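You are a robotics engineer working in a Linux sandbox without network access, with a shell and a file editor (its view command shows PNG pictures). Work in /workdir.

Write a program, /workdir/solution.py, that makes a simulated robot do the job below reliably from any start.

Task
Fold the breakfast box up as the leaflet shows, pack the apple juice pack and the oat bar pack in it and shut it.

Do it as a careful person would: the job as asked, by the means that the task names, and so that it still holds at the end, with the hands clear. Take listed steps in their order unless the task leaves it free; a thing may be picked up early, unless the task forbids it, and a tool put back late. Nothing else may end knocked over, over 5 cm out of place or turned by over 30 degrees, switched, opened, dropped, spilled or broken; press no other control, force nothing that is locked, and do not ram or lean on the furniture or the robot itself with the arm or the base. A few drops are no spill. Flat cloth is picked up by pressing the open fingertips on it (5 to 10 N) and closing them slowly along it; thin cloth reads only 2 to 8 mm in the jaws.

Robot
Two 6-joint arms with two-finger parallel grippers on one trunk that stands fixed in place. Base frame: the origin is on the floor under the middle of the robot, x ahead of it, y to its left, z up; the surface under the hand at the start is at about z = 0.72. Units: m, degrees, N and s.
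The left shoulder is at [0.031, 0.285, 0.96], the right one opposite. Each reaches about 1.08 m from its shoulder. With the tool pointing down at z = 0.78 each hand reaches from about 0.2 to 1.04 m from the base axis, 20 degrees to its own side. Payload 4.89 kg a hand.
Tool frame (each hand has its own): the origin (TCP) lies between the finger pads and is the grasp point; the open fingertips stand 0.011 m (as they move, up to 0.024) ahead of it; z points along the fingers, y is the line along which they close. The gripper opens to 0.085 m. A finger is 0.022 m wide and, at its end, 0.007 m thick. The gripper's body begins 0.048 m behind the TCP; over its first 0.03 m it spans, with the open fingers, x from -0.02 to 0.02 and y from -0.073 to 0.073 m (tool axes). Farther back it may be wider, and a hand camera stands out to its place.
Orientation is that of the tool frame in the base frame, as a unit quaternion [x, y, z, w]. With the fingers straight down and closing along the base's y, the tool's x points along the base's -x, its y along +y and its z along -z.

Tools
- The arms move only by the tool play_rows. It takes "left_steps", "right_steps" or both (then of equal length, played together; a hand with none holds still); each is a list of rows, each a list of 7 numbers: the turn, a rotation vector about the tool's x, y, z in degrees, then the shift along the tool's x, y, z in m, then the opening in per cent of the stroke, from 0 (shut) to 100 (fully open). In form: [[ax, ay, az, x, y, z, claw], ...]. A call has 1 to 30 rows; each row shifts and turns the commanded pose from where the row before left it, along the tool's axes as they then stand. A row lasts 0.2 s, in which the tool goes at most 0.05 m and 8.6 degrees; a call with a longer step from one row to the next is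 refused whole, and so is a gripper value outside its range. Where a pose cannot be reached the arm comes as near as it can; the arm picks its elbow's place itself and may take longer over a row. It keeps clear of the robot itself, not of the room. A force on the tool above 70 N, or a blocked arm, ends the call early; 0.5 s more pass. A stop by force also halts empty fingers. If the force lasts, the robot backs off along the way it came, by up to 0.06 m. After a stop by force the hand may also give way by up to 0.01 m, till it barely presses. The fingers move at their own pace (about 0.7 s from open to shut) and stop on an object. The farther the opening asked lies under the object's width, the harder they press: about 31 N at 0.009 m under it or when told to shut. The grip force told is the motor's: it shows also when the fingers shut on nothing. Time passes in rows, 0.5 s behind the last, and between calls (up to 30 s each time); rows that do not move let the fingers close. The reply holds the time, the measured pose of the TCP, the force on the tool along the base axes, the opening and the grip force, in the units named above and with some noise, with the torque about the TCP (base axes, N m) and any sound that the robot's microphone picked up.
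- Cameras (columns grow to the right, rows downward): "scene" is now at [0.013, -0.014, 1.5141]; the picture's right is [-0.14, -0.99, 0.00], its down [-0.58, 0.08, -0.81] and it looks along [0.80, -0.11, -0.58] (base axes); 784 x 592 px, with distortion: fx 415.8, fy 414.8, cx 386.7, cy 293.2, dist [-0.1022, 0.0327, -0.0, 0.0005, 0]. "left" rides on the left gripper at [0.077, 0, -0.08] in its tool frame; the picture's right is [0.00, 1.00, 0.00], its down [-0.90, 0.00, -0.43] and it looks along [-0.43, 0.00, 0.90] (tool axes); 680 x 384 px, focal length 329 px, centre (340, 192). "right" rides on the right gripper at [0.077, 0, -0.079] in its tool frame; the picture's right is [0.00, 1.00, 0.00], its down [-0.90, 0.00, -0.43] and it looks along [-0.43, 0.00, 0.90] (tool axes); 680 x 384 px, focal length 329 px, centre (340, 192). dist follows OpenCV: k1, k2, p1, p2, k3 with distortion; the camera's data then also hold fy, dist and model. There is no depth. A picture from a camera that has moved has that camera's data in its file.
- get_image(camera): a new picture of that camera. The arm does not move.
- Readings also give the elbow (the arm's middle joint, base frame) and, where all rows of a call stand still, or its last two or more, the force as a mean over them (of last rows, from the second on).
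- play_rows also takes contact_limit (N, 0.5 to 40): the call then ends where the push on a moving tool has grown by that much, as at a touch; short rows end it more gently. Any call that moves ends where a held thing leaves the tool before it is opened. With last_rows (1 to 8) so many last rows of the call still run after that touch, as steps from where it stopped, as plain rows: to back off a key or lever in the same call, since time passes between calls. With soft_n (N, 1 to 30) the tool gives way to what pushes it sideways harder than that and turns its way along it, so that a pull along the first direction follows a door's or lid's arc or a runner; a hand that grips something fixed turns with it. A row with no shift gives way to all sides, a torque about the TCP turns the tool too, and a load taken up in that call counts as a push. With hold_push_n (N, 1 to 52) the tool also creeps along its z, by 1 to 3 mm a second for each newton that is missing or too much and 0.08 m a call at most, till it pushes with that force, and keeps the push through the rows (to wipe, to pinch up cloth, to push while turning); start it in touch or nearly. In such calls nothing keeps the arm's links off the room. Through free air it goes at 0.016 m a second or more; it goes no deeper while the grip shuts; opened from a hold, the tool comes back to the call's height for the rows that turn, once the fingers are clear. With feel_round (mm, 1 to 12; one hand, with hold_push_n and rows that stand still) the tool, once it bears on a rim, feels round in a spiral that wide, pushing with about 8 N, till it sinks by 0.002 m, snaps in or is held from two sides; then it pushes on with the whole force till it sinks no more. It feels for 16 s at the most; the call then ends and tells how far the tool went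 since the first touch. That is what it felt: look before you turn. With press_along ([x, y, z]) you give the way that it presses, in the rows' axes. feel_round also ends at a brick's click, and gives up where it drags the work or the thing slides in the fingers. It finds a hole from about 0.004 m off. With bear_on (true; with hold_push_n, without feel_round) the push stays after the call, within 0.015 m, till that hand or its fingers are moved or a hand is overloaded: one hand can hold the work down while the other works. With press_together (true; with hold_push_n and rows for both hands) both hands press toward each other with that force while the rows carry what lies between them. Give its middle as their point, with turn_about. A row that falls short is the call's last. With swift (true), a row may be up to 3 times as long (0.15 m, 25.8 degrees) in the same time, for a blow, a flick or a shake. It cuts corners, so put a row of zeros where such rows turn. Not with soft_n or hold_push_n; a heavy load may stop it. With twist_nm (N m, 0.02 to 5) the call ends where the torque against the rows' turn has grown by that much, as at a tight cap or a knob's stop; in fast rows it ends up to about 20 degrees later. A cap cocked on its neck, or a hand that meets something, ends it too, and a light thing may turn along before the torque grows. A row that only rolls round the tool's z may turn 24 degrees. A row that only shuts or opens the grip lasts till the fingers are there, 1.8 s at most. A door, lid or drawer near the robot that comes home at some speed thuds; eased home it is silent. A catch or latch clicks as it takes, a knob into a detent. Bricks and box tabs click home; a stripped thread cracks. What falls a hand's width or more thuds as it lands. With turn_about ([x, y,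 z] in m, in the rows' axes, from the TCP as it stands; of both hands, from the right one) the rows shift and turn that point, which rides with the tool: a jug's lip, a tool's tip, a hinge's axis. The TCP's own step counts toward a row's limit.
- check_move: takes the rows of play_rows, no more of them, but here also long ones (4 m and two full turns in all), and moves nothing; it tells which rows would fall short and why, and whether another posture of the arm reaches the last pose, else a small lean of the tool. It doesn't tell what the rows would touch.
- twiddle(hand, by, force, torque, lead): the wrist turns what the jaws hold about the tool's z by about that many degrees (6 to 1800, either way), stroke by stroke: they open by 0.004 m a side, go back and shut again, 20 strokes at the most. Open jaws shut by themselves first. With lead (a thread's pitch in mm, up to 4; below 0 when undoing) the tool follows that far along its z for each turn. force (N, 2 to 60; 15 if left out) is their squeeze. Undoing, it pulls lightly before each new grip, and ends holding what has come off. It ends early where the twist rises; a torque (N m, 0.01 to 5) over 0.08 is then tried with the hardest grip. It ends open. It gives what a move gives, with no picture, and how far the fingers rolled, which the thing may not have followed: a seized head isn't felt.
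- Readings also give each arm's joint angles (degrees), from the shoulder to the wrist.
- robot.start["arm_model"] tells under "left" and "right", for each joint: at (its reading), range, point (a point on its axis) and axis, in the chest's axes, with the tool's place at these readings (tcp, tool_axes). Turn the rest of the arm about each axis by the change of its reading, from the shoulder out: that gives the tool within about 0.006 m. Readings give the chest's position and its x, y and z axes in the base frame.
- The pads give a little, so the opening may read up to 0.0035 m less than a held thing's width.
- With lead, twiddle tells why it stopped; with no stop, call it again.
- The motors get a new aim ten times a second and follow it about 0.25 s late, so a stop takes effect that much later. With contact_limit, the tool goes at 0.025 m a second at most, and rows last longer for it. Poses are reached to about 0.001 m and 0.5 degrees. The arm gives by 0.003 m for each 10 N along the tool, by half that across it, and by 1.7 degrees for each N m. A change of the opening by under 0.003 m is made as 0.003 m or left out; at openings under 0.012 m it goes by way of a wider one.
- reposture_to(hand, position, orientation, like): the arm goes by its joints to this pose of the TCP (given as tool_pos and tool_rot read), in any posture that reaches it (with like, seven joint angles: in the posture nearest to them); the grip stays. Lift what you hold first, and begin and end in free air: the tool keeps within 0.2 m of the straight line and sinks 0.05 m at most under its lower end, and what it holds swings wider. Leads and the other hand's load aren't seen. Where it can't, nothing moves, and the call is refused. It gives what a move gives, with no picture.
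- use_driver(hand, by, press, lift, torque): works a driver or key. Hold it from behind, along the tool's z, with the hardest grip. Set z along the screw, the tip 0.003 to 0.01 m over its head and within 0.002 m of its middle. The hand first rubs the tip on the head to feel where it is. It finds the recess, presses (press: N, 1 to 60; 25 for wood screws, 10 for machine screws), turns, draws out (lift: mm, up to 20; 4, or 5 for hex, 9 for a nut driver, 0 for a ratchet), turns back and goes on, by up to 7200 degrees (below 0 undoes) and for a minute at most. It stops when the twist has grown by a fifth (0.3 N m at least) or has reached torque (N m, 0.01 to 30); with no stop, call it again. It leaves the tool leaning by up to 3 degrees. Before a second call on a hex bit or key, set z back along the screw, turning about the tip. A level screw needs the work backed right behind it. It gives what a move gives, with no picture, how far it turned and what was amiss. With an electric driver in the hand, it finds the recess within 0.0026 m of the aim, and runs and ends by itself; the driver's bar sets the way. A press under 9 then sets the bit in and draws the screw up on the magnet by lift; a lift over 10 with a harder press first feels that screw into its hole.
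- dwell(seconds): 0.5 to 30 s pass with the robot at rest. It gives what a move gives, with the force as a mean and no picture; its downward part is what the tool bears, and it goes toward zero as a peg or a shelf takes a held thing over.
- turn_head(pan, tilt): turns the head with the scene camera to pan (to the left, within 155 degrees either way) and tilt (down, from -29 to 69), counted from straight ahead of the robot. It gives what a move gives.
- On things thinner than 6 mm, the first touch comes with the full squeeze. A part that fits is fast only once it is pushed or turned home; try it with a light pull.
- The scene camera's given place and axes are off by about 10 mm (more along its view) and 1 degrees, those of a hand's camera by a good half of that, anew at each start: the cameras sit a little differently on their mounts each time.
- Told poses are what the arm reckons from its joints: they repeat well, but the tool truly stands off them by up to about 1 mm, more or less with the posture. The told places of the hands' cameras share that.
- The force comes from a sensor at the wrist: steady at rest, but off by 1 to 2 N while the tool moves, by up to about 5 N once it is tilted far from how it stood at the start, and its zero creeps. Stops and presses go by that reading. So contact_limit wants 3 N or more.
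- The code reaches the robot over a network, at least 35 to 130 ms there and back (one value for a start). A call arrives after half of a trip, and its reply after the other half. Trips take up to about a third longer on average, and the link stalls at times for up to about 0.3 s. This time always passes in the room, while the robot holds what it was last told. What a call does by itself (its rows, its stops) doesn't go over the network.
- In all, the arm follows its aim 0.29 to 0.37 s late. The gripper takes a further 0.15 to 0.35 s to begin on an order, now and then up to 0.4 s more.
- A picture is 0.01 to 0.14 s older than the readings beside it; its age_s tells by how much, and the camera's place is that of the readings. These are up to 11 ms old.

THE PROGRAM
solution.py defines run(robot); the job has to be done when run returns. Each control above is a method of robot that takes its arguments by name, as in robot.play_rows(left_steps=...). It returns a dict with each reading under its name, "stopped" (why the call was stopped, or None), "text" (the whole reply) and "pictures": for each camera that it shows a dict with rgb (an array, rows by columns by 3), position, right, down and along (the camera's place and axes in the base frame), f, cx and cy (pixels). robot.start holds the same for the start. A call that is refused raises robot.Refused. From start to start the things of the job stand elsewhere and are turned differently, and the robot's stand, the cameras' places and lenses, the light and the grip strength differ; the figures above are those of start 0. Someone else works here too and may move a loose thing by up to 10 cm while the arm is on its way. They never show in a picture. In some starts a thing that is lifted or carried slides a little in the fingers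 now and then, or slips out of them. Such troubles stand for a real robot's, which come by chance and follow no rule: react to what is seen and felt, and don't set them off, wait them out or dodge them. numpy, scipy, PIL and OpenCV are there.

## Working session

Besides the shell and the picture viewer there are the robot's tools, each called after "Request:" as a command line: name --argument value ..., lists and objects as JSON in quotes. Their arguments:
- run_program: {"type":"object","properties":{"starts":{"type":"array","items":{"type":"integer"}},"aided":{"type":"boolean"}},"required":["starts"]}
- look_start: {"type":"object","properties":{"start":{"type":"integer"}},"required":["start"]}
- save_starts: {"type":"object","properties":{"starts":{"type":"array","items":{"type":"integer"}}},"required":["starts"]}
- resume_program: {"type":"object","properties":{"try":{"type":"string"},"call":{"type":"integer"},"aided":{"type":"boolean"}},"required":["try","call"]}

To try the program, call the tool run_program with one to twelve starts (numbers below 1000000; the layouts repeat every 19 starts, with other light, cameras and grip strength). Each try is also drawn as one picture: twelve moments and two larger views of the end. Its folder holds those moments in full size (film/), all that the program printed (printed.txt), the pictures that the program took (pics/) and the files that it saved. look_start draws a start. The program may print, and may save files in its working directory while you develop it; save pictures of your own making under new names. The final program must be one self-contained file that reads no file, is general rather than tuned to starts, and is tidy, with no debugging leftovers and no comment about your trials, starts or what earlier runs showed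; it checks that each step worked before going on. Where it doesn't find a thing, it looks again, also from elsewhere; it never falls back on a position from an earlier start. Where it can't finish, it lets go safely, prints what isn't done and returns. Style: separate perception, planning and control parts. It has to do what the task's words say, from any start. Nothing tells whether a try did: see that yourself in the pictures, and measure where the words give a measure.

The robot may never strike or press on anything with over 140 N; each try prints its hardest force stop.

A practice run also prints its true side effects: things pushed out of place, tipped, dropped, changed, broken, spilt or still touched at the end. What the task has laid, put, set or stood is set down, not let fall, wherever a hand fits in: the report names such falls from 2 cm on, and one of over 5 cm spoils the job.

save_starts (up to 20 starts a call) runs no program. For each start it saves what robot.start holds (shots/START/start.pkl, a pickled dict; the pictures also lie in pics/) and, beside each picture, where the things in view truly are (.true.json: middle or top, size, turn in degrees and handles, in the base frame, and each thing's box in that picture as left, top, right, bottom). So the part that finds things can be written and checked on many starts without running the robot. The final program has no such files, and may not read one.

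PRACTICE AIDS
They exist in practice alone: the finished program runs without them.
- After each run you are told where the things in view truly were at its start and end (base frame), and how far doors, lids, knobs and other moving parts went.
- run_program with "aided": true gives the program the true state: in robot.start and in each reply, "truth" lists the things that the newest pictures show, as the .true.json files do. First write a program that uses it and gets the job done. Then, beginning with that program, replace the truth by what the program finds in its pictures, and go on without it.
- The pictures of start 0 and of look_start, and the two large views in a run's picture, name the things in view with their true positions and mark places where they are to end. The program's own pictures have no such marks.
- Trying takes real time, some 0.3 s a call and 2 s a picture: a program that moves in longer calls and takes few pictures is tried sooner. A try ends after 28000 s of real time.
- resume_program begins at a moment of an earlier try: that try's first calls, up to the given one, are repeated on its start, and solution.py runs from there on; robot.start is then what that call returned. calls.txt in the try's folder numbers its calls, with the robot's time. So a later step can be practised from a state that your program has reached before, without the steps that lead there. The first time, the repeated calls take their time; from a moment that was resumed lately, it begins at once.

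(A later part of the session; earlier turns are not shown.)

```bash
cd /workdir; cp solution.py build/logged_059.py; tail -12 runs/059_start32/log.txt | cut -c1-420; for s in 32 21; do echo; grep -n "press_tabs\|fold_side_wall" runs/059_start$s/log.txt | grep "press_tabs" | cut -c1-200; done
```

```text
446 #52 sees_held put_in_box True
   447.5 put_in_box:1733<pack_juice:1751 l n=1 e=[-0.1 -0.5 -0. ] F=[0.0, 0.5, -1.2] w=47.3 g=2.0  
   448.9 set_down:1707<put_in_box:1734 l n=3 e=[0.5 0.4 0.7] F=[0.1, 0.4, -1.0] w=46.9 g=1.5  
   450.8 set_down:1708<put_in_box:1734 l n=5 e=[0.2 0.  2.9] F=[-0.1, 3.1, 7.3] w=47.3 g=1.6  
   453.2 set_down:1709<put_in_box:1734 l n=4 e=[0.2 0.  2.8] F=[0.6, 0.5, 0.0] w=52.2 g=0.2  
   454.6 set_down:1710<put_in_box:1734 l n=3 e=[-0.7  0.2 -3.3] F=[-0.4, -0.1, -0.2] w=52.2 g=0.1  
   456.2 put_in_box:1735<pack_juice:1751 l n=4 e=[-0.  -1.1  0.4] F=[-0.2, 0.3, -0.4] w=52.2 g=0.0  
456 #53 find_pack pack_juice app ['left'] 0.6203 -0.0062 270.0 roll 0 err -3.7 -3.2 1.0
   460.9 park:1414<pack_juice:1752 l n=17 e=[0.7 0.7 0.1] F=[-0.1, 0.0, -0.4] w=85.1 g=0.1 r n=17 e=[0.1 0.7 0.5] F=[-0.7, -0.1, 0.3] w=85.1 g=0.1  
461 #54 locate fold_wings 0.6366 -0.0008 -90.8 err -1.4 0.2 0.2 l=-39
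   464.9 reach:1407<fold_wings:1761 l n=14 e=[24.9 50.7 38.9] F=[-1.2, -2.2, 0.9] w=38.1 g=0.0 r n=14 e=[ 0.4 -1.3 -1.4] F=[-1.0, -0.9, 1.9] w=0.0 g=15.4   left hand out of reach, approached as far as the arm can: row 12 (row 12: joint 3 at its end (1 is at the shoulder); short by 0.01 m and 2.0 degrees)
   466.6 let_go:1436<withdraw:1812 l n=1 e=[ -1.9  -0.4 -18.6] F=[-1.9, -2.0, 0.7] w=42.7 g=0.1   left hand out of reach, approached as far as the arm can: row 1 (row 1: joint 3 at its end (1 is at the shoulder); short by 0.019 m and 0.0 degrees)

121:   271.4 press_tabs_home:1641<fold_side_wall:1631 l n=3 e=[ 0.2 -0.9 -0.1] F=[0.5, -6.2, 1.8] w=13.3 g=10.9  
122:   274.2 press_tabs_home:1644<fold_side_wall:1631 l n=10 e=[ 0.2 -0.4 13.9] F=[-1.7, -0.6, 32.9] w=11.2 g=8.1  
123:   275.4 press_tabs_home:1644<fold_side_wall:1631 l n=2 e=[ 0.2 -0.3 17.7] F=[-2.1, -3.1, 39.9] w=11.2 g=8.2  
124:   276.6 press_tabs_home:1644<fold_side_wall:1631 l n=2 e=[ 0.2 -0.3 21.5] F=[-3.3, -2.0, 49.1] w=11.2 g=8.2  
125:   278.4 press_tabs_home:1647<fold_side_wall:1631 l n=5 e=[ 0.1 -0.2 -0.1] F=[1.7, -5.7, 1.4] w=11.2 g=7.5  
126:   281.3 press_tabs_home:1648<fold_side_wall:1631 l n=4 e=[-0.5 -0.1  0.6] F=[1.0, 1.1, 0.4] w=25.2 g=0.0  
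127:   282.7 press_tabs_home:1649<fold_side_wall:1631 l n=3 e=[ 0.3  1.2 -1.3] F=[0.6, 0.8, -0.1] w=25.2 g=0.1  
156:   349.5 press_tabs_home:1641<fold_side_wall:1631 r n=3 e=[-0.3  1.1 -0.3] F=[-1.4, 2.3, 2.0] w=12.3 g=8.2  
157:   352.3 press_tabs_home:1644<fold_side_wall:1631 r n=10 e=[-0.3  0.6 14.2] F=[-3.1, 1.5, 32.7] w=11.5 g=6.8  
158:   353.6 press_tabs_home:1644<fold_side_wall:1631 r n=2 e=[-0.3  0.6 17.9] F=[-6.9, -0.2, 42.5] w=11.5 g=6.9  
159:   354.8 press_tabs_home:1644<fold_side_wall:1631 r n=2 e=[-0.3  0.5 21.4] F=[-7.4, -0.4, 50.2] w=11.5 g=7.2  
160:   356.6 press_tabs_home:1647<fold_side_wall:1631 r n=5 e=[-0.6  0.4 -0.2] F=[0.1, 5.6, 3.5] w=11.2 g=6.5  
161:   359.6 press_tabs_home:1648<fold_side_wall:1631 r n=4 e=[-1.1  0.4  0.6] F=[-0.6, -0.4, 0.8] w=25.5 g=0.0  
162:   361.1 press_tabs_home:1649<fold_side_wall:1631 r n=3 e=[ 0.  -0.6 -1.1] F=[-0.5, -0.7, -0.3] w=25.5 g=0.0  

119:   247.7 press_tabs_home:1641<fold_side_wall:1631 l n=3 e=[-1.1 -0.3  0.2] F=[1.4, -0.2, -0.5] w=9.1 g=4.2  
120:   250.4 press_tabs_home:1644<fold_side_wall:1631 l n=10 e=[ 0.3 -0.3 12.2] F=[-5.0, 3.9, 30.1] w=9.5 g=4.9 click, click 
121:   251.7 press_tabs_home:1647<fold_side_wall:1631 l n=3 e=[ 0.2 -0.2 -1.3] F=[-1.9, 0.3, -0.6] w=9.5 g=5.1  
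122:   253.8 press_tabs_home:1648<fold_side_wall:1631 l n=4 e=[0.7 0.1 1.8] F=[-0.4, 0.7, -0.9] w=25.2 g=0.0  
123:   255.9 press_tabs_home:1649<fold_side_wall:1631 l n=3 e=[ 0.   0.  -1.3] F=[-0.3, 0.5, -1.0] w=25.2 g=0.0  
151:   313.6 press_tabs_home:1641<fold_side_wall:1631 r n=3 e=[ 0.9 -0.7  0.9] F=[3.8, -0.2, 4.9] w=9.5 g=12.0  
152:   316.3 press_tabs_home:1644<fold_side_wall:1631 r n=10 e=[ 0.3 -0.4 12.3] F=[-2.1, -4.3, 33.3] w=9.5 g=12.1 click, click 
153:   318.5 press_tabs_home:1647<fold_side_wall:1631 r n=3 e=[-0.6 -0.9 -1.3] F=[1.8, -0.7, 0.8] w=9.5 g=12.2  
154:   321.3 press_tabs_home:1648<fold_side_wall:1631 r n=4 e=[-0.8  0.1  1.5] F=[-0.5, 0.2, 1.0] w=25.5 g=0.0  
155:   322.8 press_tabs_home:1649<fold_side_wall:1631 r n=3 e=[ 0.6 -0.7 -0.5] F=[-0.4, 0.2, 1.1] w=25.5 g=0.0  
```

```bash
cd /workdir && grep '#' runs/059_start32/log.txt | cut -c1-190
```

```text
3 #0 find_blank run 0.6823 0.0691 -56.8 err 8.3 -6.9 -0.8 
7 #1 calibrate run 0.6754 0.0743 -56.4 err 1.4 -1.7 -0.4 
10 #2 calibrate run 0.6752 0.0752 -56.1 err 1.2 -0.8 -0.1 
14 #3 calibrate run 0.6716 0.0751 -56.3 err -2.4 -0.9 -0.3 
14 #4 find_edge run 0.5480 -90.00
19 #5 find_pack make_room oat ['scene'] 0.9287 -0.1672 253.8 roll 0 err -4.3 0.8 -0.2
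19 #6 find_pack make_room app ['scene'] 0.9079 0.3869 273.6 roll 0 err -3.1 -1.1 -1.4
19 #7 find_clutter run 43813
23 #8 locate drag_blank 0.6727 0.0750 -56.2 err -1.3 -1.0 -0.2 
31 #9 locate slide 0.5876 -0.0056 -91.8 err -1.4 -1.6 0.2 
34 #10 locate drag_blank 0.5879 -0.0057 -91.7 err -1.1 -1.7 0.3 
39 #11 locate slide 0.5854 -0.0007 -90.3 err -0.6 -1.7 -0.3 
43 #12 locate get_under_lid 0.5851 0.0001 -90.3 err -0.9 -0.9 -0.3 
63 #13 locate get_under_lid 0.5859 -0.0005 -90.3 err -0.1 -0.5 -0.3 bw=33/33 l=1/1
73 #14 locate fold_back_wall 0.5850 -0.0003 -90.3 err -1.0 -1.3 -0.3 bw=33/33 l=2/1
97 #15 locate fold_back_wall 0.5841 -0.0003 -90.3 err -0.9 -1.3 -0.3 bw=88/89 l=-30/-31 lbe=-42/-39 rbe=-37/-35
106 #16 locate hold_at 0.5840 -0.0002 -90.3 err -1.0 -1.2 -0.3 bw=88/89 l=-31/-31 lbe=-40/-39 rbe=-35/-35
127 #17 locate fold_front_wall 0.5871 -0.0005 -89.6 err -0.9 -0.5 0.4 fw=93/93 bw=87/87 l=-31/-31 lfe=-36/-37 lbe=-39/-39 rfe=-38 rbe=-35/-35
135 #18 locate hold_at 0.5869 -0.0001 -89.5 err -1.1 -1.1 0.5 fw=92/93 bw=86/87 l=-30/-32 lfe=-36/-37 lbe=-39 rfe=-39/-37 rbe=-38/-35
164 #19 locate fold_ear_pair 0.5882 -0.0000 -88.8 err -1.8 -1.0 0.2 fw=80/85 bw=82/83 l=-30/-31 lfe=-34/-37 lbe=-39 rfe=89/90 rbe=82/85
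171 #20 locate reach 0.5889 -0.0005 -88.9 err -1.1 -1.5 0.1 fw=82/85 bw=83/83 l=-31/-31 lfe=-36/-37 lbe=-39/-39 rfe=85/90 rbe=83/85
179 #21 locate hold_at 0.5886 -0.0005 -89.0 err -1.4 -1.5 0.0 fw=79/85 bw=83/83 l=-31/-31 lfe=-36/-37 lbe=-41/-39 rfe=81/90 rbe=82/85
208 #22 locate fold_ear_pair 0.5890 -0.0003 -89.0 err -1.0 -1.3 -0.0 fw=80/85 bw=81/82 l=-31/-32 lfe=90/90 lbe=83/87 rfe=75/90 rbe=81/85
219 #23 locate slide 0.5780 -0.0000 -89.9 err -1.0 -1.0 0.1 fw=82/85 bw=81/81 l=-32/-32 lfe=91/90 lbe=82/87 rfe=73/90 rbe=82/85
227 #24 locate hold_at 0.5775 0.0006 -90.1 err -1.5 -0.4 -0.1 fw=83/85 bw=81/81 l=-32/-32 lfe=92/90 lbe=82/87 rfe=72/90 rbe=80/85
246 #25 locate fold_side_wall 0.5773 0.0009 -90.0 err -1.7 -0.1 0.0 fw=92/90 bw=89/90 l=-31/-32 lfe=92/90 lbe=82/87 rfe=73/90 rbe=80/85
284 #26 locate fold_side_wall 0.5789 0.0016 -90.6 err -1.1 -0.4 0.4 fw=87/90 bw=89/89 l=-32/-32 lfe=82/90 lbe=82/90 low=90/90 lwt=90/69 liw=90/109 rfe=73/90 rbe=79/85
293 #27 locate reach 0.5796 0.0007 -90.7 err -0.4 -1.3 0.3 fw=88/90 bw=89/89 l=-31/-32 rfe=73/90 rbe=80/85
303 #28 locate hold_at 0.5795 0.0011 -90.5 err -0.5 -0.9 0.5 fw=88/90 bw=87/88 l=-31/-32 rfe=72/90 rbe=80/85
323 #29 locate fold_side_wall 0.5793 0.0010 -90.7 err -1.7 0.0 0.3 fw=90/91 bw=90/91 l=-31/-32 rfe=72/90 rbe=79/85
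363 #30 locate fold_side_wall 0.5801 0.0009 -90.6 err -0.9 -0.1 0.4 fw=89/91 bw=89/90 l=-31/-32 rfe=81/90 rbe=80/90 row=89/90 rwt=92/69 riw=90/109
375 #31 locate slide 0.6326 -0.0011 -90.9 err -1.4 -1.1 0.1 l=-33/-33
380 #32 find_pack put_in_box oat ['scene'] 0.9299 -0.1686 253.8 roll 0 err -3.1 -0.6 -0.2
384 #33 find_pack pick_up oat ['right'] 0.9315 -0.1665 256.2 roll 0 err -1.5 1.5 2.2
385 #34 find_pack pick_up oat ['right'] 0.9316 -0.1680 256.2 roll 0 err -1.4 -0.0 2.2
387 #35 find_pack pick_up oat ['right'] 0.9311 -0.1665 256.2 roll 0 err -1.9 1.5 2.2
389 #36 find_pack pick_up oat ['right'] 0.9321 -0.1667 255.0 roll 0 err -0.9 1.3 1.0
394 #37 memorise put_in_box None
396 #38 sees_held pick_up True
396 #39 locate put_in_box 0.6322 -0.0010 -90.9 err -1.8 -1.0 0.1 l=-39/-33
402 #40 locate reach 0.6325 -0.0010 -91.0 err -1.5 -1.0 0.0 l=-40/-33
402 #41 sees_held put_in_box True
412 #42 find_pack pack_bar oat ['right'] 0.6266 0.0012 88.8 roll 0 err -8.4 3.2 -0.2
424 #43 find_pack put_in_box app ['scene'] 0.9063 0.3862 270.0 roll 0 err -4.7 -1.8 -5.0
428 #44 find_pack pick_up app ['left'] 0.9085 0.3866 274.8 roll 0 err -2.5 -1.4 -0.2
430 #45 find_pack pick_up app ['left'] 0.9091 0.3880 273.6 roll 0 err -1.9 0.0 -1.4
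431 #46 find_pack pick_up app ['left'] 0.9090 0.3897 273.6 roll 0 err -2.0 1.7 -1.4
433 #47 find_pack pick_up app ['left'] 0.9089 0.3867 273.6 roll 0 err -2.1 -1.3 -1.4
438 #48 memorise put_in_box None
440 #49 sees_held pick_up True
440 #50 locate put_in_box 0.6406 -0.0009 -90.7 err -1.4 0.1 0.3 l=-40
446 #51 locate reach 0.6403 -0.0010 -90.5 err -1.7 0.0 0.5 l=-39/-33
446 #52 sees_held put_in_box True
456 #53 find_pack pack_juice app ['left'] 0.6203 -0.0062 270.0 roll 0 err -3.7 -3.2 1.0
461 #54 locate fold_wings 0.6366 -0.0008 -90.8 err -1.4 0.2 0.2 l=-39
```

```bash
cd /workdir && ls && wc -l src/*.py && cat src/5_job.py
```

```text
__pycache__
build
dev
pics
runs
shots
solution.py
src
start0
tmp
  207 src/1_geometry.py
  498 src/2_perception.py
  544 src/3_planning.py
  103 src/4_control.py
  476 src/5_job.py
 1828 total


# ======================================================================================
# The job
# ======================================================================================

SET_TIME = 5            # a crease has to be held this long to take its set
LID_LEAN = -33          # the lid bends back over the hand that folds the back wall


class Job:
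    """Does the steps in the leaflet's order and looks at the box after each."""

    def __init__(self, robot):
        self.arms = Arms(robot)
        self.eyes = Eyes(robot)
        self.box = None
        self.edge = None
        self.holder = None

    def steps(self):
        return [('finding the blank', self.survey),
                ('making room for the work', self.make_room),
                ('folding the back wall', self.fold_back_wall),
                ('folding the front wall', self.fold_front_wall),
                ('folding the ears in', self.fold_ears),
                ('folding the side walls', self.fold_side_walls),
                ('packing the oat bar', self.pack_bar),
                ('packing the apple juice', self.pack_juice),
                ('folding the wings of the lid', self.fold_wings),
                ('shutting the lid', self.shut_lid)]

    # ---- Moving and looking in the box's frame

    def go(self, hand, *poses, **options):
        return self.go_both({hand: poses}, **options)

    def go_both(self, paths, **options):
        return self.arms.move_both({hand: [self.box.frame.place(pose) for pose in poses]
                                    for hand, poses in paths.items()}, **options)

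    def look(self, folds=None, unsure=()):
        """Finds the box anew, given the folds just made; tells whether it stood where expected."""
        expected = self.box.folded(folds or {})
        self.box = self.eyes.locate(expected, unsure) or self.eyes.locate(expected, unsure)
        if self.box is None:
            self.box = expected
            raise Trouble('the box is not to be seen')
        distance, swing = expected.frame.offset_to(self.box.frame)
        return distance < 0.006 and abs(swing) < 3

    def reach(self, paths):
        """Takes hands to poses near the box, and anew if the box has been moved meanwhile."""
        for _ in range(3):
            self.go_both(paths)
            if self.look():
                return
            paths = {hand: poses[-1:] for hand, poses in paths.items()}
        raise Trouble('the box does not stay in place')

    def park(self):
        self.arms.move_both({hand: way_to_park(hand, self.arms.aim[hand]) for hand in HANDS})
        self.holder = None

    def confirm(self, crease, low, high=180):
        if not low <= self.box.angles[crease] <= high:
            raise Trouble(f'the {crease} stands at {self.box.angles[crease]:.0f} degrees')

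    # ---- Holding and sliding the box

    def hold_down(self, hand, hold, force=25):
        self.go(hand, on_floor(*hold, 0.012))
        self.go(hand, on_floor(*hold, 0.0015), step=0.004)
        self.bear_on(hand, force)
        self.holder = hand

    def bear_on(self, hand, force):
        self.arms.press(hand, force)
        if self.arms.force(hand) < force / 2:
            raise Trouble('the hand finds no hold on the box')

    def let_go(self, hand, height=0.03):
        opening = self.arms.aim[hand].opening
        self.arms.rise(hand, height, opening + 0.005 if opening else 0.0)

    def slide(self, holds, goal):
        """Presses fingertips on the card and takes it along over the table."""
        self.go_both({hand: [on_floor(*hold, 0.015)] for hand, hold in holds.items()})
        self.go_both({hand: [on_floor(*hold)] for hand, hold in holds.items()}, step=0.004)
        frames = slide_frames(self.box.frame, goal)
        self.arms.move_both({hand: [frame.place(on_floor(*hold)) for frame in frames]
                             for hand, hold in holds.items()})
        self.arms.move_both({hand: [frames[-1].place(on_floor(*hold, 0.04))] for hand, hold in holds.items()})
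        self.box = self.box.at(goal)
        self.look()

    def stands_at(self, goal, tolerance, swing_tolerance):
        distance, swing = self.box.frame.offset_to(goal)
        return distance < tolerance and abs(swing) < swing_tolerance

    def drag_blank(self, goal):
        for _ in range(9):
            if self.stands_at(goal, 0.003, 1):
                return
            stage = drag_stage(self.box.frame, goal)
            holds = drag_holds(self.box.frame, stage, self.edge)
            self.go_both({hand: [on_floor(*hold, 0.05)] for hand, hold in holds.items()})
            if self.look():
                self.slide(holds, stage)
        raise Trouble("the blank does not come to the table's edge")

    def shove(self, hand, goal, tolerance=0.004):
        """Slides the box by its floor, with a hand that is over it."""
        for _ in range(5):
            if self.stands_at(goal, tolerance, 2.5):
                return
            self.slide({hand: middle_hold(SIDE[hand])}, goal)
        raise Trouble('the box does not slide to its place')

    def hold_at(self, place, hand, hold):
        """The hand takes the box over, brings it to a place and holds it down there."""
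        side = SIDE[hand]
        if self.holder == hand:
            self.let_go(hand)
        else:
            self.let_go(HAND[-side], 0.1)
            self.go(HAND[-side], standby(-side))
            self.reach({hand: [standby(side), on_floor(*middle_hold(side), 0.1)]})
        if not self.stands_at(place, 0.004, 2.5):
            self.go(hand, on_floor(*middle_hold(side), 0.04))
            self.shove(hand, place)
        self.go(hand, on_floor(*hold, 0.035))
        self.hold_down(hand, hold)
        self.look()

    # ---- Getting ready

    def survey(self):
        """Finds the blank, calibrates the cameras on it and finds the table's edge."""
        self.park()
        self.box = self.eyes.find_blank()
        for poses in zip(*(survey_poses(hand, self.box.frame.origin) for hand in HANDS)):
            self.arms.move_both({hand: [pose] for hand, pose in zip(HANDS, poses)})
            self.box = self.eyes.calibrate(self.box)
        self.edge = self.eyes.find_edge() or self.search(0.4, self.eyes.find_edge, "table's edge")
        self.park()

    def search(self, x, find, name):
        """Looks for a thing with the hands' cameras, from several places over the table."""
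        self.park()
        for poses in search_poses(x):
            self.arms.move_both(poses)
            found = find()
            if found:
                self.park()
                return found
        raise Trouble(f'the {name} is not to be seen')

    def make_room(self):
        """Chooses where to work, and puts a pack aside if it lies where the blank or the hands have to go."""
        packs = [self.find_pack(pack) for pack in (BAR, JUICE)]
        clutter = self.eyes.find_clutter(self.edge, self.box, packs)
        self.edge = best_station(self.edge, clutter)
        area = work_area(self.box.frame, self.edge)
        for lying in packs:
            if clearance(lying, area) < 0.012:
                self.put_aside(lying, area, clutter)

    # ---- Front and back wall

    def fold_back_wall(self):
        for _ in range(3):
            self.drag_blank(self.edge.moved(0, ROCKING_DEPTH))
            if self.get_under_lid():
                break
        else:
            raise Trouble('no finger gets under the lid')
        self.let_go('left')
        self.go('left', on_floor(*BACK_WALL_HOLD, 0.025))
        self.hold_down('left', BACK_WALL_HOLD)
        self.look()
        self.go('right', *back_wall_raising(), step=0.03)
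        self.overfold(1, back_wall_pose, 162, 163.5)
        self.go('right', *back_wall_leaving())
        self.look({'back wall': 90, 'lid': LID_LEAN, 'left back ear': -40, 'right back ear': -38},
                  ['back wall', 'lid'])
        self.confirm('back wall', 75)

    def get_under_lid(self):
        """Rocks the blank on the table's edge to get a finger under its far end, and bends that end up."""
        self.go_both({'left': [on_floor(*ROCKING_HOLD, 0.04)],
                      'right': [at_tip((0.13, 0.1, 0.12), ACROSS), BESIDE_FLAP]})
        if not self.look():
            return False
        self.hold_down('left', ROCKING_HOLD, 12)
        self.rock(22, 12)
        self.go('right', UNDER_FLAP)
        self.rock(-22, 25)
        self.go('right', *(under_lid(angle) for angle in (25, 38, 50, 65, 80)), step=0.03)
        self.arms.wait(3)
        self.go('right', *(under_lid(angle) for angle in (65, 50, 35)))
        self.look({'back wall': 38, 'lid': 3}, ['back wall'])
        if self.box.angles['back wall'] > 15:
            return True
        self.let_go('left', 0.06)
        self.look({'back wall': 0, 'lid': 0})
        return False

    def rock(self, angle, force):
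        start = self.edge.take_in(self.arms.aim['left'])
        poses = [self.edge.place(swung(start, np.zeros(3), rx(angle * step / 6))) for step in range(1, 7)]
        self.arms.move('left', *poses, hold_push_n=force, bear_on=True)

    def overfold(self, end, pose_at, angle, goal):
        """Bends a wall on until the hand, which gives under the load, truly holds it at an angle."""
        for _ in range(6):
            self.go('right', pose_at(angle), step=0.004, settle=1)
            reached = wall_angle_at(end, self.box.frame.take_in(self.arms.measured('right')))
            if reached > goal - 1 or self.arms.force('right') > 40:
                break
            angle += min(goal - reached, 6)
        self.arms.wait(SET_TIME)

    def fold_front_wall(self):
        self.hold_at(front_wall_place(self.edge), 'left', FRONT_WALL_HOLD)
        self.go('right', *front_wall_raising(), step=0.03)
        self.overfold(-1, front_wall_pose, 160, 158)
        self.go('right', *front_wall_leaving())
        self.look({'front wall': 90, 'left front ear': -37, 'right front ear': -37}, ['front wall'])
        self.confirm('front wall', 75)

    # ---- Ears and side walls

    def fold_ears(self):
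        for side in (-1, 1):
            self.hold_at(front_wall_place(self.edge), HAND[side], middle_hold(side))
            self.fold_ear_pair(HAND[-side])

    def fold_ear_pair(self, hand):
        side = SIDE[hand]
        for end in (-1, 1):
            self.go(hand, *ear_folding(side, end), step=0.03)
            self.arms.wait(SET_TIME)
            self.go(hand, *ear_leaving(side, end))
        self.go(hand, standby(side))
        ears = [f'{hand} {name} ear' for name in END.values()]
        self.look(dict.fromkeys(ears, 88), ears)
        for ear in ears:
            self.confirm(ear, 60)

    def fold_side_walls(self):
        for side in (1, -1):
            self.hold_at(self.edge.moved(0, FOLDING_DEPTH), HAND[side], side_wall_hold(side))
            self.fold_side_wall(HAND[-side])
        self.box = self.box.locked(['front wall', 'back wall'])
        self.let_go('left')
        self.go('left', on_floor(*middle_hold(-1), 0.04))
        self.shove('left', packing_place(self.edge), 0.012)
        self.park()

    def fold_side_wall(self, hand):
        side = SIDE[hand]
        for end in (1, -1):
            way, upright = wall_righting(side, end)
            self.go(hand, *way)
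            self.go(hand, upright, step=0.004, settle=1)
            self.go(hand, way[-1], step=0.006)
            self.go(hand, *way[::-1])
        dive = side_wall_dive(side)
        self.go(hand, dive[0])
        self.look()
        self.go(hand, dive[1])
        if not self.go(hand, *dive[2:], step=0.005, contact_limit=10):
            raise Trouble('no finger gets under the side wall')
        self.go(hand, *side_wall_lifting(side), step=0.02, settle=2)
        self.go(hand, *(side_wall_raised(side, angle) for angle in (70, 80, 90)), step=0.015)
        self.go(hand, *side_wall_rolling(side), step=0.01, swing=5)
        self.go(hand, *side_wall_closing(side), step=0.002, settle=2)
        self.press_tabs_home(hand)
        self.go(hand, standby(side))
        parts = [f'{hand} {part}' for part in ('outer wall', 'wall top', 'inner wall', 'front ear', 'back ear')]
        self.look(dict.fromkeys(parts, 90), parts[:1])
        self.confirm(parts[0], 75)
        self.box = self.box.locked(parts)

    def press_tabs_home(self, hand):
        """Pinches the double wall and pushes it down until its tabs click into the floor."""
        side = SIDE[hand]
        self.go(hand, side_wall_pinch(side, 0.0255), settle=2)
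        self.arms.sounds.clear()
        for height in (-0.002, -0.006, -0.01):
            self.go(hand, side_wall_pinch(side, height), step=0.003)
            if 'click' in ' '.join(self.arms.sounds) or self.arms.force(hand) > 48:
                break
        self.go(hand, side_wall_pinch(side, 0.012), step=0.005)
        self.arms.set_opening(hand, 0.0255)
        self.arms.rise(hand, 0.1)

    # ---- Packs

    def find_pack(self, pack):
        return (self.eyes.find_pack(pack, self.box, ['scene'])
                or self.search(self.edge.x, lambda: self.eyes.find_pack(pack, self.box, HANDS), pack.name))

    def holds_pack(self, hand):
        if self.eyes.sees_held(hand):
            return True
        self.arms.wait(0.5)
        return self.arms.grip_force(hand) > 0.8

    def pick_up(self, lying):
        hand = 'left' if lying.frame.y > self.box.frame.y else 'right'
        for _ in range(6):
            grip = self.straddle(hand, lying)
            if grip and self.squeeze(grip):
                self.eyes.memorise(hand, grip.lying)
                self.arms.move(hand, grip.pose(0.015, grip.shut), step=0.01)
                self.arms.move(hand, grip.pose(0.04, grip.shut), step=0.02)
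                if self.holds_pack(hand):
                    return grip
            self.arms.set_opening(hand, Grip(hand, lying).wide)
            self.arms.rise(hand, TABLE_Z + 0.19 - self.arms.aim[hand].position[2])
            seen = self.eyes.find_pack(lying.pack, self.box, [hand])
            if seen is None:
                self.park()
            lying = seen or self.find_pack(lying.pack)
        raise Trouble(f'the {lying.pack.name} cannot be picked up')

    def straddle(self, hand, lying):
        """Lowers the open fingers round a pack, watching that it stays where it is."""
        for height, leeway, options in ((0.16, 0.03, {}), (0.07, 0.015, {}), (0.03, 0.008, {}),
                                        (0, 0.006, dict(step=0.005, contact_limit=5))):
            grip = Grip(hand, lying)
            arrived = self.arms.move(hand, grip.pose(height, grip.wide), **options)
            lying = self.eyes.find_pack(lying.pack, self.box, [hand])
            if not arrived or lying is None or grip.frame.offset_to(lying.frame)[0] > leeway:
                return None
        return grip

    def squeeze(self, grip):
        """Closes the fingers no further than it takes for them to bear on the pack."""
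        for squeeze in SQUEEZES:
            grip.shut = grip.lying.width - squeeze
            self.arms.set_opening(grip.hand, grip.loose)
            self.arms.set_opening(grip.hand, grip.shut)
            if self.arms.grip_force(grip.hand) > 0.55:
                return True
        return False

    def set_down(self, grip, frame, point, yaw=0.0, lean=0.0):
        """Lowers the pack to a point of a frame and draws the fingers out."""
        def over(height):
            return frame.place(grip.carrying(vec(*point) + (0, 0, height), yaw, lean))

        self.arms.move(grip.hand, over(0.01), step=0.03)
        self.arms.move(grip.hand, over(0.0005), step=0.003, settle=1)
        self.arms.set_opening(grip.hand, grip.loose)
        self.arms.rise(grip.hand, 0.02, step=0.01)

    def put_aside(self, lying, area, clutter):
        for _ in range(4):
            grip = self.pick_up(lying)
            place = spare_place(grip.lying.at(grip.frame), self.edge, area, clutter)
            self.arms.move(grip.hand, place.place(grip.carrying((0, 0, 0.03))), step=0.03)
            self.set_down(grip, place, (0, 0, 0))
            self.park()
            lying = self.find_pack(lying.pack)
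            if clearance(lying, area) > 0.002:
                return
        raise Trouble(f'the {lying.pack.name} stays in the way')

    def put_in_box(self, pack):
        """Gives the hand that is then over the box, and how the pack lies in it."""
        y, lean = PLACE_IN_BOX[pack]
        for _ in range(4):
            grip = self.pick_up(self.find_pack(pack))
            self.look()
            self.reach({grip.hand: way_into_box(grip, self.box)})
            if self.holds_pack(grip.hand):
                yaw = 90 - SIDE[grip.hand] * 90
                self.go(grip.hand, grip.carrying((0, y, 0.075), yaw, lean))
                self.set_down(grip, self.box.frame, (0, y, CARD), yaw, lean)
                self.go(grip.hand, grip.carrying((0, -0.015, 0.095), yaw, lean)._replace(opening=grip.loose), step=0.02)
            lying = self.eyes.find_pack(pack, self.box, [grip.hand])
            if lying and lies_in(lying, self.box):
                return grip.hand, lying
            self.park()
        raise Trouble(f'the {pack.name} keeps slipping out of the fingers')

    def pack_bar(self):
        """The bar goes to the back wall, which leaves room for the fingers that bring the juice."""
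        hand, _ = self.put_in_box(BAR)
        self.go(hand, bar_pusher(-0.033, 0.09), bar_pusher(-0.033, 0.009), step=0.03)
        self.go(hand, bar_pusher(0.01, 0.009), step=0.005)
        self.go(hand, bar_pusher(-0.005, 0.012), bar_pusher(-0.02, 0.11))
        self.park()

    def pack_juice(self):
        self.put_in_box(JUICE)
        self.park()

    # ---- Lid

    def fold_wings(self):
        self.look()
        for hand in ('right', 'left'):
            side = SIDE[hand]
            other, lid = HAND[-side], self.lid_lean()
            self.reach({other: [lid_pinch(-side, lid, 0.038, 0.12), lid_pinch(-side, lid, 0.038, 0.05)],
                        hand: wing_approach(side, lid)})
            self.go(other, lid_pinch(-side, lid, 0.038), step=0.015)
            self.arms.set_opening(other, 0.0)
            self.go(hand, *wing_folding(side, lid), step=0.03)
            self.arms.wait(SET_TIME)
            self.go(hand, *wing_leaving(side, lid))
            self.arms.set_opening(other, 0.038)
            self.go(other, lid_pinch(-side, lid, 0.038, 0.12))
            self.look({f'{hand} wing': 91}, [f'{hand} wing'])
            self.confirm(f'{hand} wing', 75)

    def lid_lean(self):
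        return self.box.angles['back wall'] + self.box.angles['lid'] - 90

    def shut_lid(self):
        lid = self.lid_lean()
        self.reach({'left': [on_rim(-1, 0.1), on_rim(-1, 0.03)],
                    'right': [flap_pinch(lid, 0, 0.038, 0.09), flap_pinch(lid, 0, 0.038, 0.06)]})
        self.go('left', on_rim(-1, 0.015))
        self.go('left', on_rim(-1, 0.002), step=0.004)
        self.bear_on('left', 15)
        self.look()
        self.fold_flap(lid)
        self.go('right', *lid_approach(lid), step=0.03)
        self.go('right', *lid_lowering(lid), step=0.012, swing=5)
        self.go('right', *flap_tucking(), step=0.012, swing=5)
        self.go('right', *lid_pressing(), step=0.012, swing=5)
        self.arms.wait(8)
        self.arms.rise('right', 0.06, step=0.01)
        self.let_go('left')
        self.park()
        self.arms.wait(3)
        self.look({'lid': 90, 'flap': 90}, ['lid'])
        self.confirm('lid', 80)

    def fold_flap(self, lid):
        rest = SET_SHARE * FLAP_FOLD
        self.go('right', flap_pinch(lid, 0, 0.038), step=0.02)
        self.arms.set_opening('right', 0.0)
        self.go('right', *(flap_pinch(lid, angle, 0.0) for angle in np.linspace(0, FLAP_FOLD, 14)[1:]))
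        self.arms.wait(SET_TIME)
        self.go('right', *(flap_pinch(lid, angle, 0.0) for angle in np.linspace(FLAP_FOLD, rest, 7)[1:]))
        self.arms.set_opening('right', 0.038)
        self.go('right', flap_pinch(lid, rest, 0.038, 0.06))
        self.look({'flap': rest}, ['flap'])
        self.confirm('flap', 35)

    def withdraw(self):
        """Lets go of whatever is held and takes the hands up and away."""
        for hand in HANDS:
            self.let_go(hand)
        self.park()


def run(robot):
    job = Job(robot)
    steps = job.steps()
    for number, (name, step) in enumerate(steps):
        try:
            step()
        except (Trouble, robot.Refused) as trouble:
            print(f'Gave up while {name}: {trouble}.')
            print('Not done:', ', '.join(name for name, _ in steps[number:]) + '.')
            with suppress(Trouble, robot.Refused):
                job.withdraw()
            return
    print('The box is folded, packed and shut.')
```

```bash
cd /workdir && cat src/1_geometry.py src/4_control.py
```

```text
"""Folds the breakfast box, packs the oat bar and the apple juice, and shuts the lid.

The flat blank is drawn to the table's edge, where a finger can get under its panels.  One hand
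then holds it down while the other folds; each crease is bent well past a right angle, because
the card springs back.  Lengths are in metres and angles in degrees.

Parts: geometry, perception, planning, control, and the job itself.
"""
import re
from collections import namedtuple
from contextlib import suppress

import cv2
import numpy as np
from scipy.spatial import cKDTree
from scipy.spatial.transform import Rotation


class Trouble(Exception):
    """A step could not be done."""


# ======================================================================================
# Geometry
# ======================================================================================

TABLE_Z = 0.72
CARD = 0.003                    # thickness of the card
SET_SHARE = 0.587               # share of a held fold that a crease keeps
HANDS = ('left', 'right')
SIDE = {'left': -1, 'right': 1}
HAND = {-1: 'left', 1: 'right'}
END = {-1: 'front', 1: 'back'}

STROKE = 0.085
PAD_HALF_WIDTH = 0.011
PAD_THICKNESS = 0.0065

Pose = namedtuple('Pose', 'position rotation opening')
Panel = namedtuple('Panel', 'parent pivot axis outline')
Pack = namedtuple('Pack', 'name length width height hues saturation')

BAR = Pack('oat bar pack', 0.104, 0.038, 0.018, (10, 42), 0.3)
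JUICE = Pack('apple juice pack', 0.088, 0.047, 0.032, (75, 119), 0.17)


def vec(*values):
    return np.array(values, float)


def unit(angle):
    return vec(np.cos(np.radians(angle)), np.sin(np.radians(angle)))


def heading(direction):
    return float(np.degrees(np.arctan2(direction[1], direction[0])))


def wrap(angle, period=360):
    return (angle + period / 2) % period - period / 2


def turn(axis, angle):
    return cv2.Rodrigues(vec(*axis) * np.radians(angle))[0]


def rx(angle):
    return turn((1, 0, 0), angle)


def ry(angle):
    return turn((0, 1, 0), angle)


def rz(angle):
    return turn((0, 0, 1), angle)


class Frame:
    """An upright frame on the table top.

    For the box, X runs to its right, Y to its lid, and the origin is the middle of its floor.
    For a pack, X runs along its length.  For the table's edge, X runs along it and Y inward.
    """

    def __init__(self, x, y, yaw):
        self.x, self.y, self.yaw = float(x), float(y), float(yaw)
        self.origin = vec(x, y, TABLE_Z)
        self.rotation = rz(yaw)

    def to_base(self, points):
        return np.asarray(points, float) @ self.rotation.T + self.origin

    def to_local(self, points):
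        return (np.asarray(points, float) - self.origin) @ self.rotation

    def place(self, pose):
        return Pose(self.to_base(pose.position), self.rotation @ pose.rotation, pose.opening)

    def take_in(self, pose):
        return Pose(self.to_local(pose.position), self.rotation.T @ pose.rotation, pose.opening)

    def moved(self, x, y):
        return Frame(*self.to_base((x, y, 0))[:2], self.yaw)

    def offset_to(self, other):
        """Distance and turn from this frame to another."""
        return np.hypot(other.x - self.x, other.y - self.y), wrap(other.yaw - self.yaw)

    def towards(self, other, share):
        return Frame(self.x + (other.x - self.x) * share, self.y + (other.y - self.y) * share,
                     self.yaw + wrap(other.yaw - self.yaw) * share)


def build_net():
    """The panels of the flat blank, in the box's frame."""
    def oblong(x0, x1, y0, y1):
        return [(x0, y0), (x1, y0), (x1, y1), (x0, y1)]

    def panel(parent, pivot, axis, outline, flip=(1, 1)):
        outline = np.array(outline, float) * flip / 1000
        return Panel(parent, vec(*pivot, 0) / 1000, vec(*axis, 0),
                     outline if flip[0] * flip[1] > 0 else outline[::-1])

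    ear = [(90, 62), (140, 62), (144, 65.5), (144, 109.5), (119, 123.3), (90, 125.3)]
    wing = [(82, 130), (92, 131.5), (102, 135), (112, 142), (122, 152), (133, 167), (142.5, 181),
            (142.5, 214), (82, 235)]
    flap = [(-78, 242.5), (78, 242.5), (78, 290), (66, 304), (-66, 304), (-78, 290)]
    inner = [(169.1, -56.5), (235, -53), (235, 53), (169.1, 56.5)]
    net = {'floor': panel(None, (0, 0), (0, 0), oblong(-93.2, 93.2, -59, 59)),
           'front wall': panel('floor', (0, -59), (-1, 0), oblong(-90, 90, -127.3, -59)),
           'back wall': panel('floor', (0, 59), (1, 0), oblong(-90, 90, 59, 128)),
           'lid': panel('back wall', (0, 128), (1, 0), oblong(-82, 82, 128, 242.5)),
           'flap': panel('lid', (0, 242.5), (1, 0), flap)}
    for side, name in HAND.items():
        def add(part, parent, hinge_x, outline, end=1):
            net[f'{name} {part}'] = panel(parent, (side * hinge_x, 0), (0, -side), outline, (side, end))

        add('front ear', 'front wall', 89.9, ear, -1)
        add('back ear', 'back wall', 89.9, ear)
        add('outer wall', 'floor', 93.2, oblong(93.2, 162.3, -60.2, 60.2))
        add('wall top', f'{name} outer wall', 162.3, oblong(162.3, 169.1, -57, 57))
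        add('inner wall', f'{name} wall top', 169.1, inner)
        add('wing', 'lid', 82, wing)
    return net


NET = build_net()


def panel_frames(angles):
    """For each panel the rotation and shift that take its flat mid-plane to its folded place."""
    frames = {'floor': (np.eye(3), vec(0, 0, CARD / 2))}
    for name, panel in NET.items():
        if panel.parent:
            rotation, shift = frames[panel.parent]
            fold = turn(panel.axis, angles.get(name, 0))
            frames[name] = (rotation @ fold, shift + rotation @ (panel.pivot - fold @ panel.pivot))
    return frames


def carried_by(crease):
    """The panels that move when a crease is folded."""
    return [crease] + [name for child, panel in NET.items() if panel.parent == crease
                       for name in carried_by(child)]


class Box:
    """What is known of the box: where it stands, how far each crease is folded, and which can swing."""

    def __init__(self, frame, angles=None, loose=()):
        self.frame = frame
        self.angles = {**dict.fromkeys(NET, 0.0), **(angles or {})}
        self.loose = tuple(name for name in NET if name in loose)

    def at(self, frame):
        return Box(frame, self.angles, self.loose)

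    def folded(self, angles):
        return Box(self.frame, {**self.angles, **angles}, (*self.loose, *angles))

    def locked(self, creases):
        return Box(self.frame, {**self.angles, **dict.fromkeys(creases, 90.0)}, set(self.loose) - set(creases))

    def panels(self):
        """For each panel the rotation and shift that take its flat mid-plane to the base frame."""
        return {name: (self.frame.rotation @ rotation, self.frame.to_base(shift))
                for name, (rotation, shift) in panel_frames(self.angles).items()}

    def faces(self):
        return [NET[name].outline @ rotation.T[:2] + shift for name, (rotation, shift) in self.panels().items()]


class Lying:
    """A pack at a place, flat or rolled on to one of its narrow sides."""

    def __init__(self, pack, frame, roll=0):
        self.pack, self.frame, self.roll = pack, frame, roll
        self.width, self.height = (pack.height, pack.width) if roll else (pack.width, pack.height)

    def at(self, frame):
        return Lying(self.pack, frame, self.roll)

    def to_base(self, points):
        """Takes points of a cube from -1 to 1 to the pack."""
        half = vec(self.pack.length, self.pack.width, self.pack.height) / 2
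        return self.frame.to_base(points * half @ rx(self.roll).T + (0, 0, self.height / 2))


# ======================================================================================
# Control
# ======================================================================================

class Arms:
    """Turns paths of poses in the base frame into the robot's rows."""

    LOADED = 6          # N; a hand that bears more stands off its aim

    def __init__(self, robot):
        self.robot = robot
        self.reading = robot.start
        self.aim = {hand: self.measured(hand)._replace(opening=STROKE) for hand in HANDS}
        self.sounds = []

    def measured(self, hand):
        return Pose(vec(*self.reading[f'{hand}_tool_pos']),
                    Rotation.from_quat(self.reading[f'{hand}_tool_rot']).as_matrix(),
                    self.reading[f'{hand}_width'])

    def force(self, hand):
        return np.linalg.norm(self.reading[f'{hand}_wrist_force'])

    def grip_force(self, hand):
        return self.reading[f'{hand}_gripper_force']

    def move(self, hand, *poses, **options):
        return self.move_both({hand: poses}, **options)

    def move_both(self, paths, step=0.04, swing=8, settle=0, **options):
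        """Follows straight lines through the poses; tells whether it got there without a touch."""
        queue = {hand: self._divide(self.aim[hand], poses, step, swing) for hand, poses in paths.items()}
        while any(queue.values()):
            count = max(map(len, queue.values())) + settle
            settle = 0
            queue = {hand: poses + poses[-1:] * (count - len(poses)) for hand, poses in queue.items()}
            done = self._play({hand: poses[:30] for hand, poses in queue.items()}, options)
            if done is None:
                return False
            queue = {hand: self._divide(self.aim[hand], poses[done:done + 1], 0.045, 8.4) + poses[done + 1:]
                     for hand, poses in queue.items()}
        return True

    def press(self, hand, force, rows=4):
        """Presses down with a force, which stays until that hand moves again."""
        aim = self.aim[hand]
        self._play({hand: [aim] * rows}, dict(hold_push_n=force, bear_on=True,
                                              press_along=(-aim.rotation[2]).tolist()))

    def rise(self, hand, height, opening=None, **options):
        self.move(hand, shifted(self.aim[hand], vec(0, 0, height), opening), **options)

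    def set_opening(self, hand, opening):
        self.move(hand, self.aim[hand]._replace(opening=opening), settle=3)

    def wait(self, seconds):
        self.reading = self.robot.dwell(seconds=seconds)

    @staticmethod
    def _divide(start, poses, step, swing):
        rows = []
        for pose in poses:
            shift = pose.position - start.position
            spin = Rotation.from_matrix(start.rotation.T @ pose.rotation).as_rotvec()
            count = max(1, int(np.ceil(max(np.linalg.norm(shift) / step,
                                           np.degrees(np.linalg.norm(spin)) / swing))))
            rows += [Pose(start.position + shift * share,
                          start.rotation @ Rotation.from_rotvec(spin * share).as_matrix(), pose.opening)
                     for share in np.arange(1, count + 1) / count]
            start = pose
        return rows

    def _rows(self, hand, poses):
        rows, last = [], self.aim[hand]
        for pose in poses:
            spin = Rotation.from_matrix(last.rotation.T @ pose.rotation).as_rotvec(degrees=True)
            shift = last.rotation.T @ (pose.position - last.position)
            rows.append([*spin.tolist(), *shift.tolist(), float(np.clip(pose.opening / STROKE * 100, 0, 100))])
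            last = pose
        return rows

    def _play(self, paths, options):
        """Plays one call; gives the number of rows that were done, or None after a touch."""
        steps = {f'{hand}_steps': self._rows(hand, poses) for hand, poses in paths.items()}
        self.reading = self.robot.play_rows(**steps, **options)
        self.sounds.append(str(self.reading.get('heard') or ''))
        stopped = self.reading['stopped'] or ''
        short = 'short' in self.reading['text']
        row = re.search(r'row (\d+)', stopped)
        done = int(row.group(1)) if row else len(next(iter(paths.values())))
        for hand, poses in paths.items():
            self.aim[hand] = poses[min(done, len(poses)) - 1]
            if stopped or short or 'hold_push_n' in options or self.force(hand) < self.LOADED:
                self.aim[hand] = self.measured(hand)._replace(opening=self.aim[hand].opening)
        if 'held thing left' in stopped:
            return done - 1
        if 'contact_limit' in options and 'as was asked' in stopped:
            return None
        if stopped or short:
            raise Trouble(stopped or 'an arm could not reach its pose')
        return done
```

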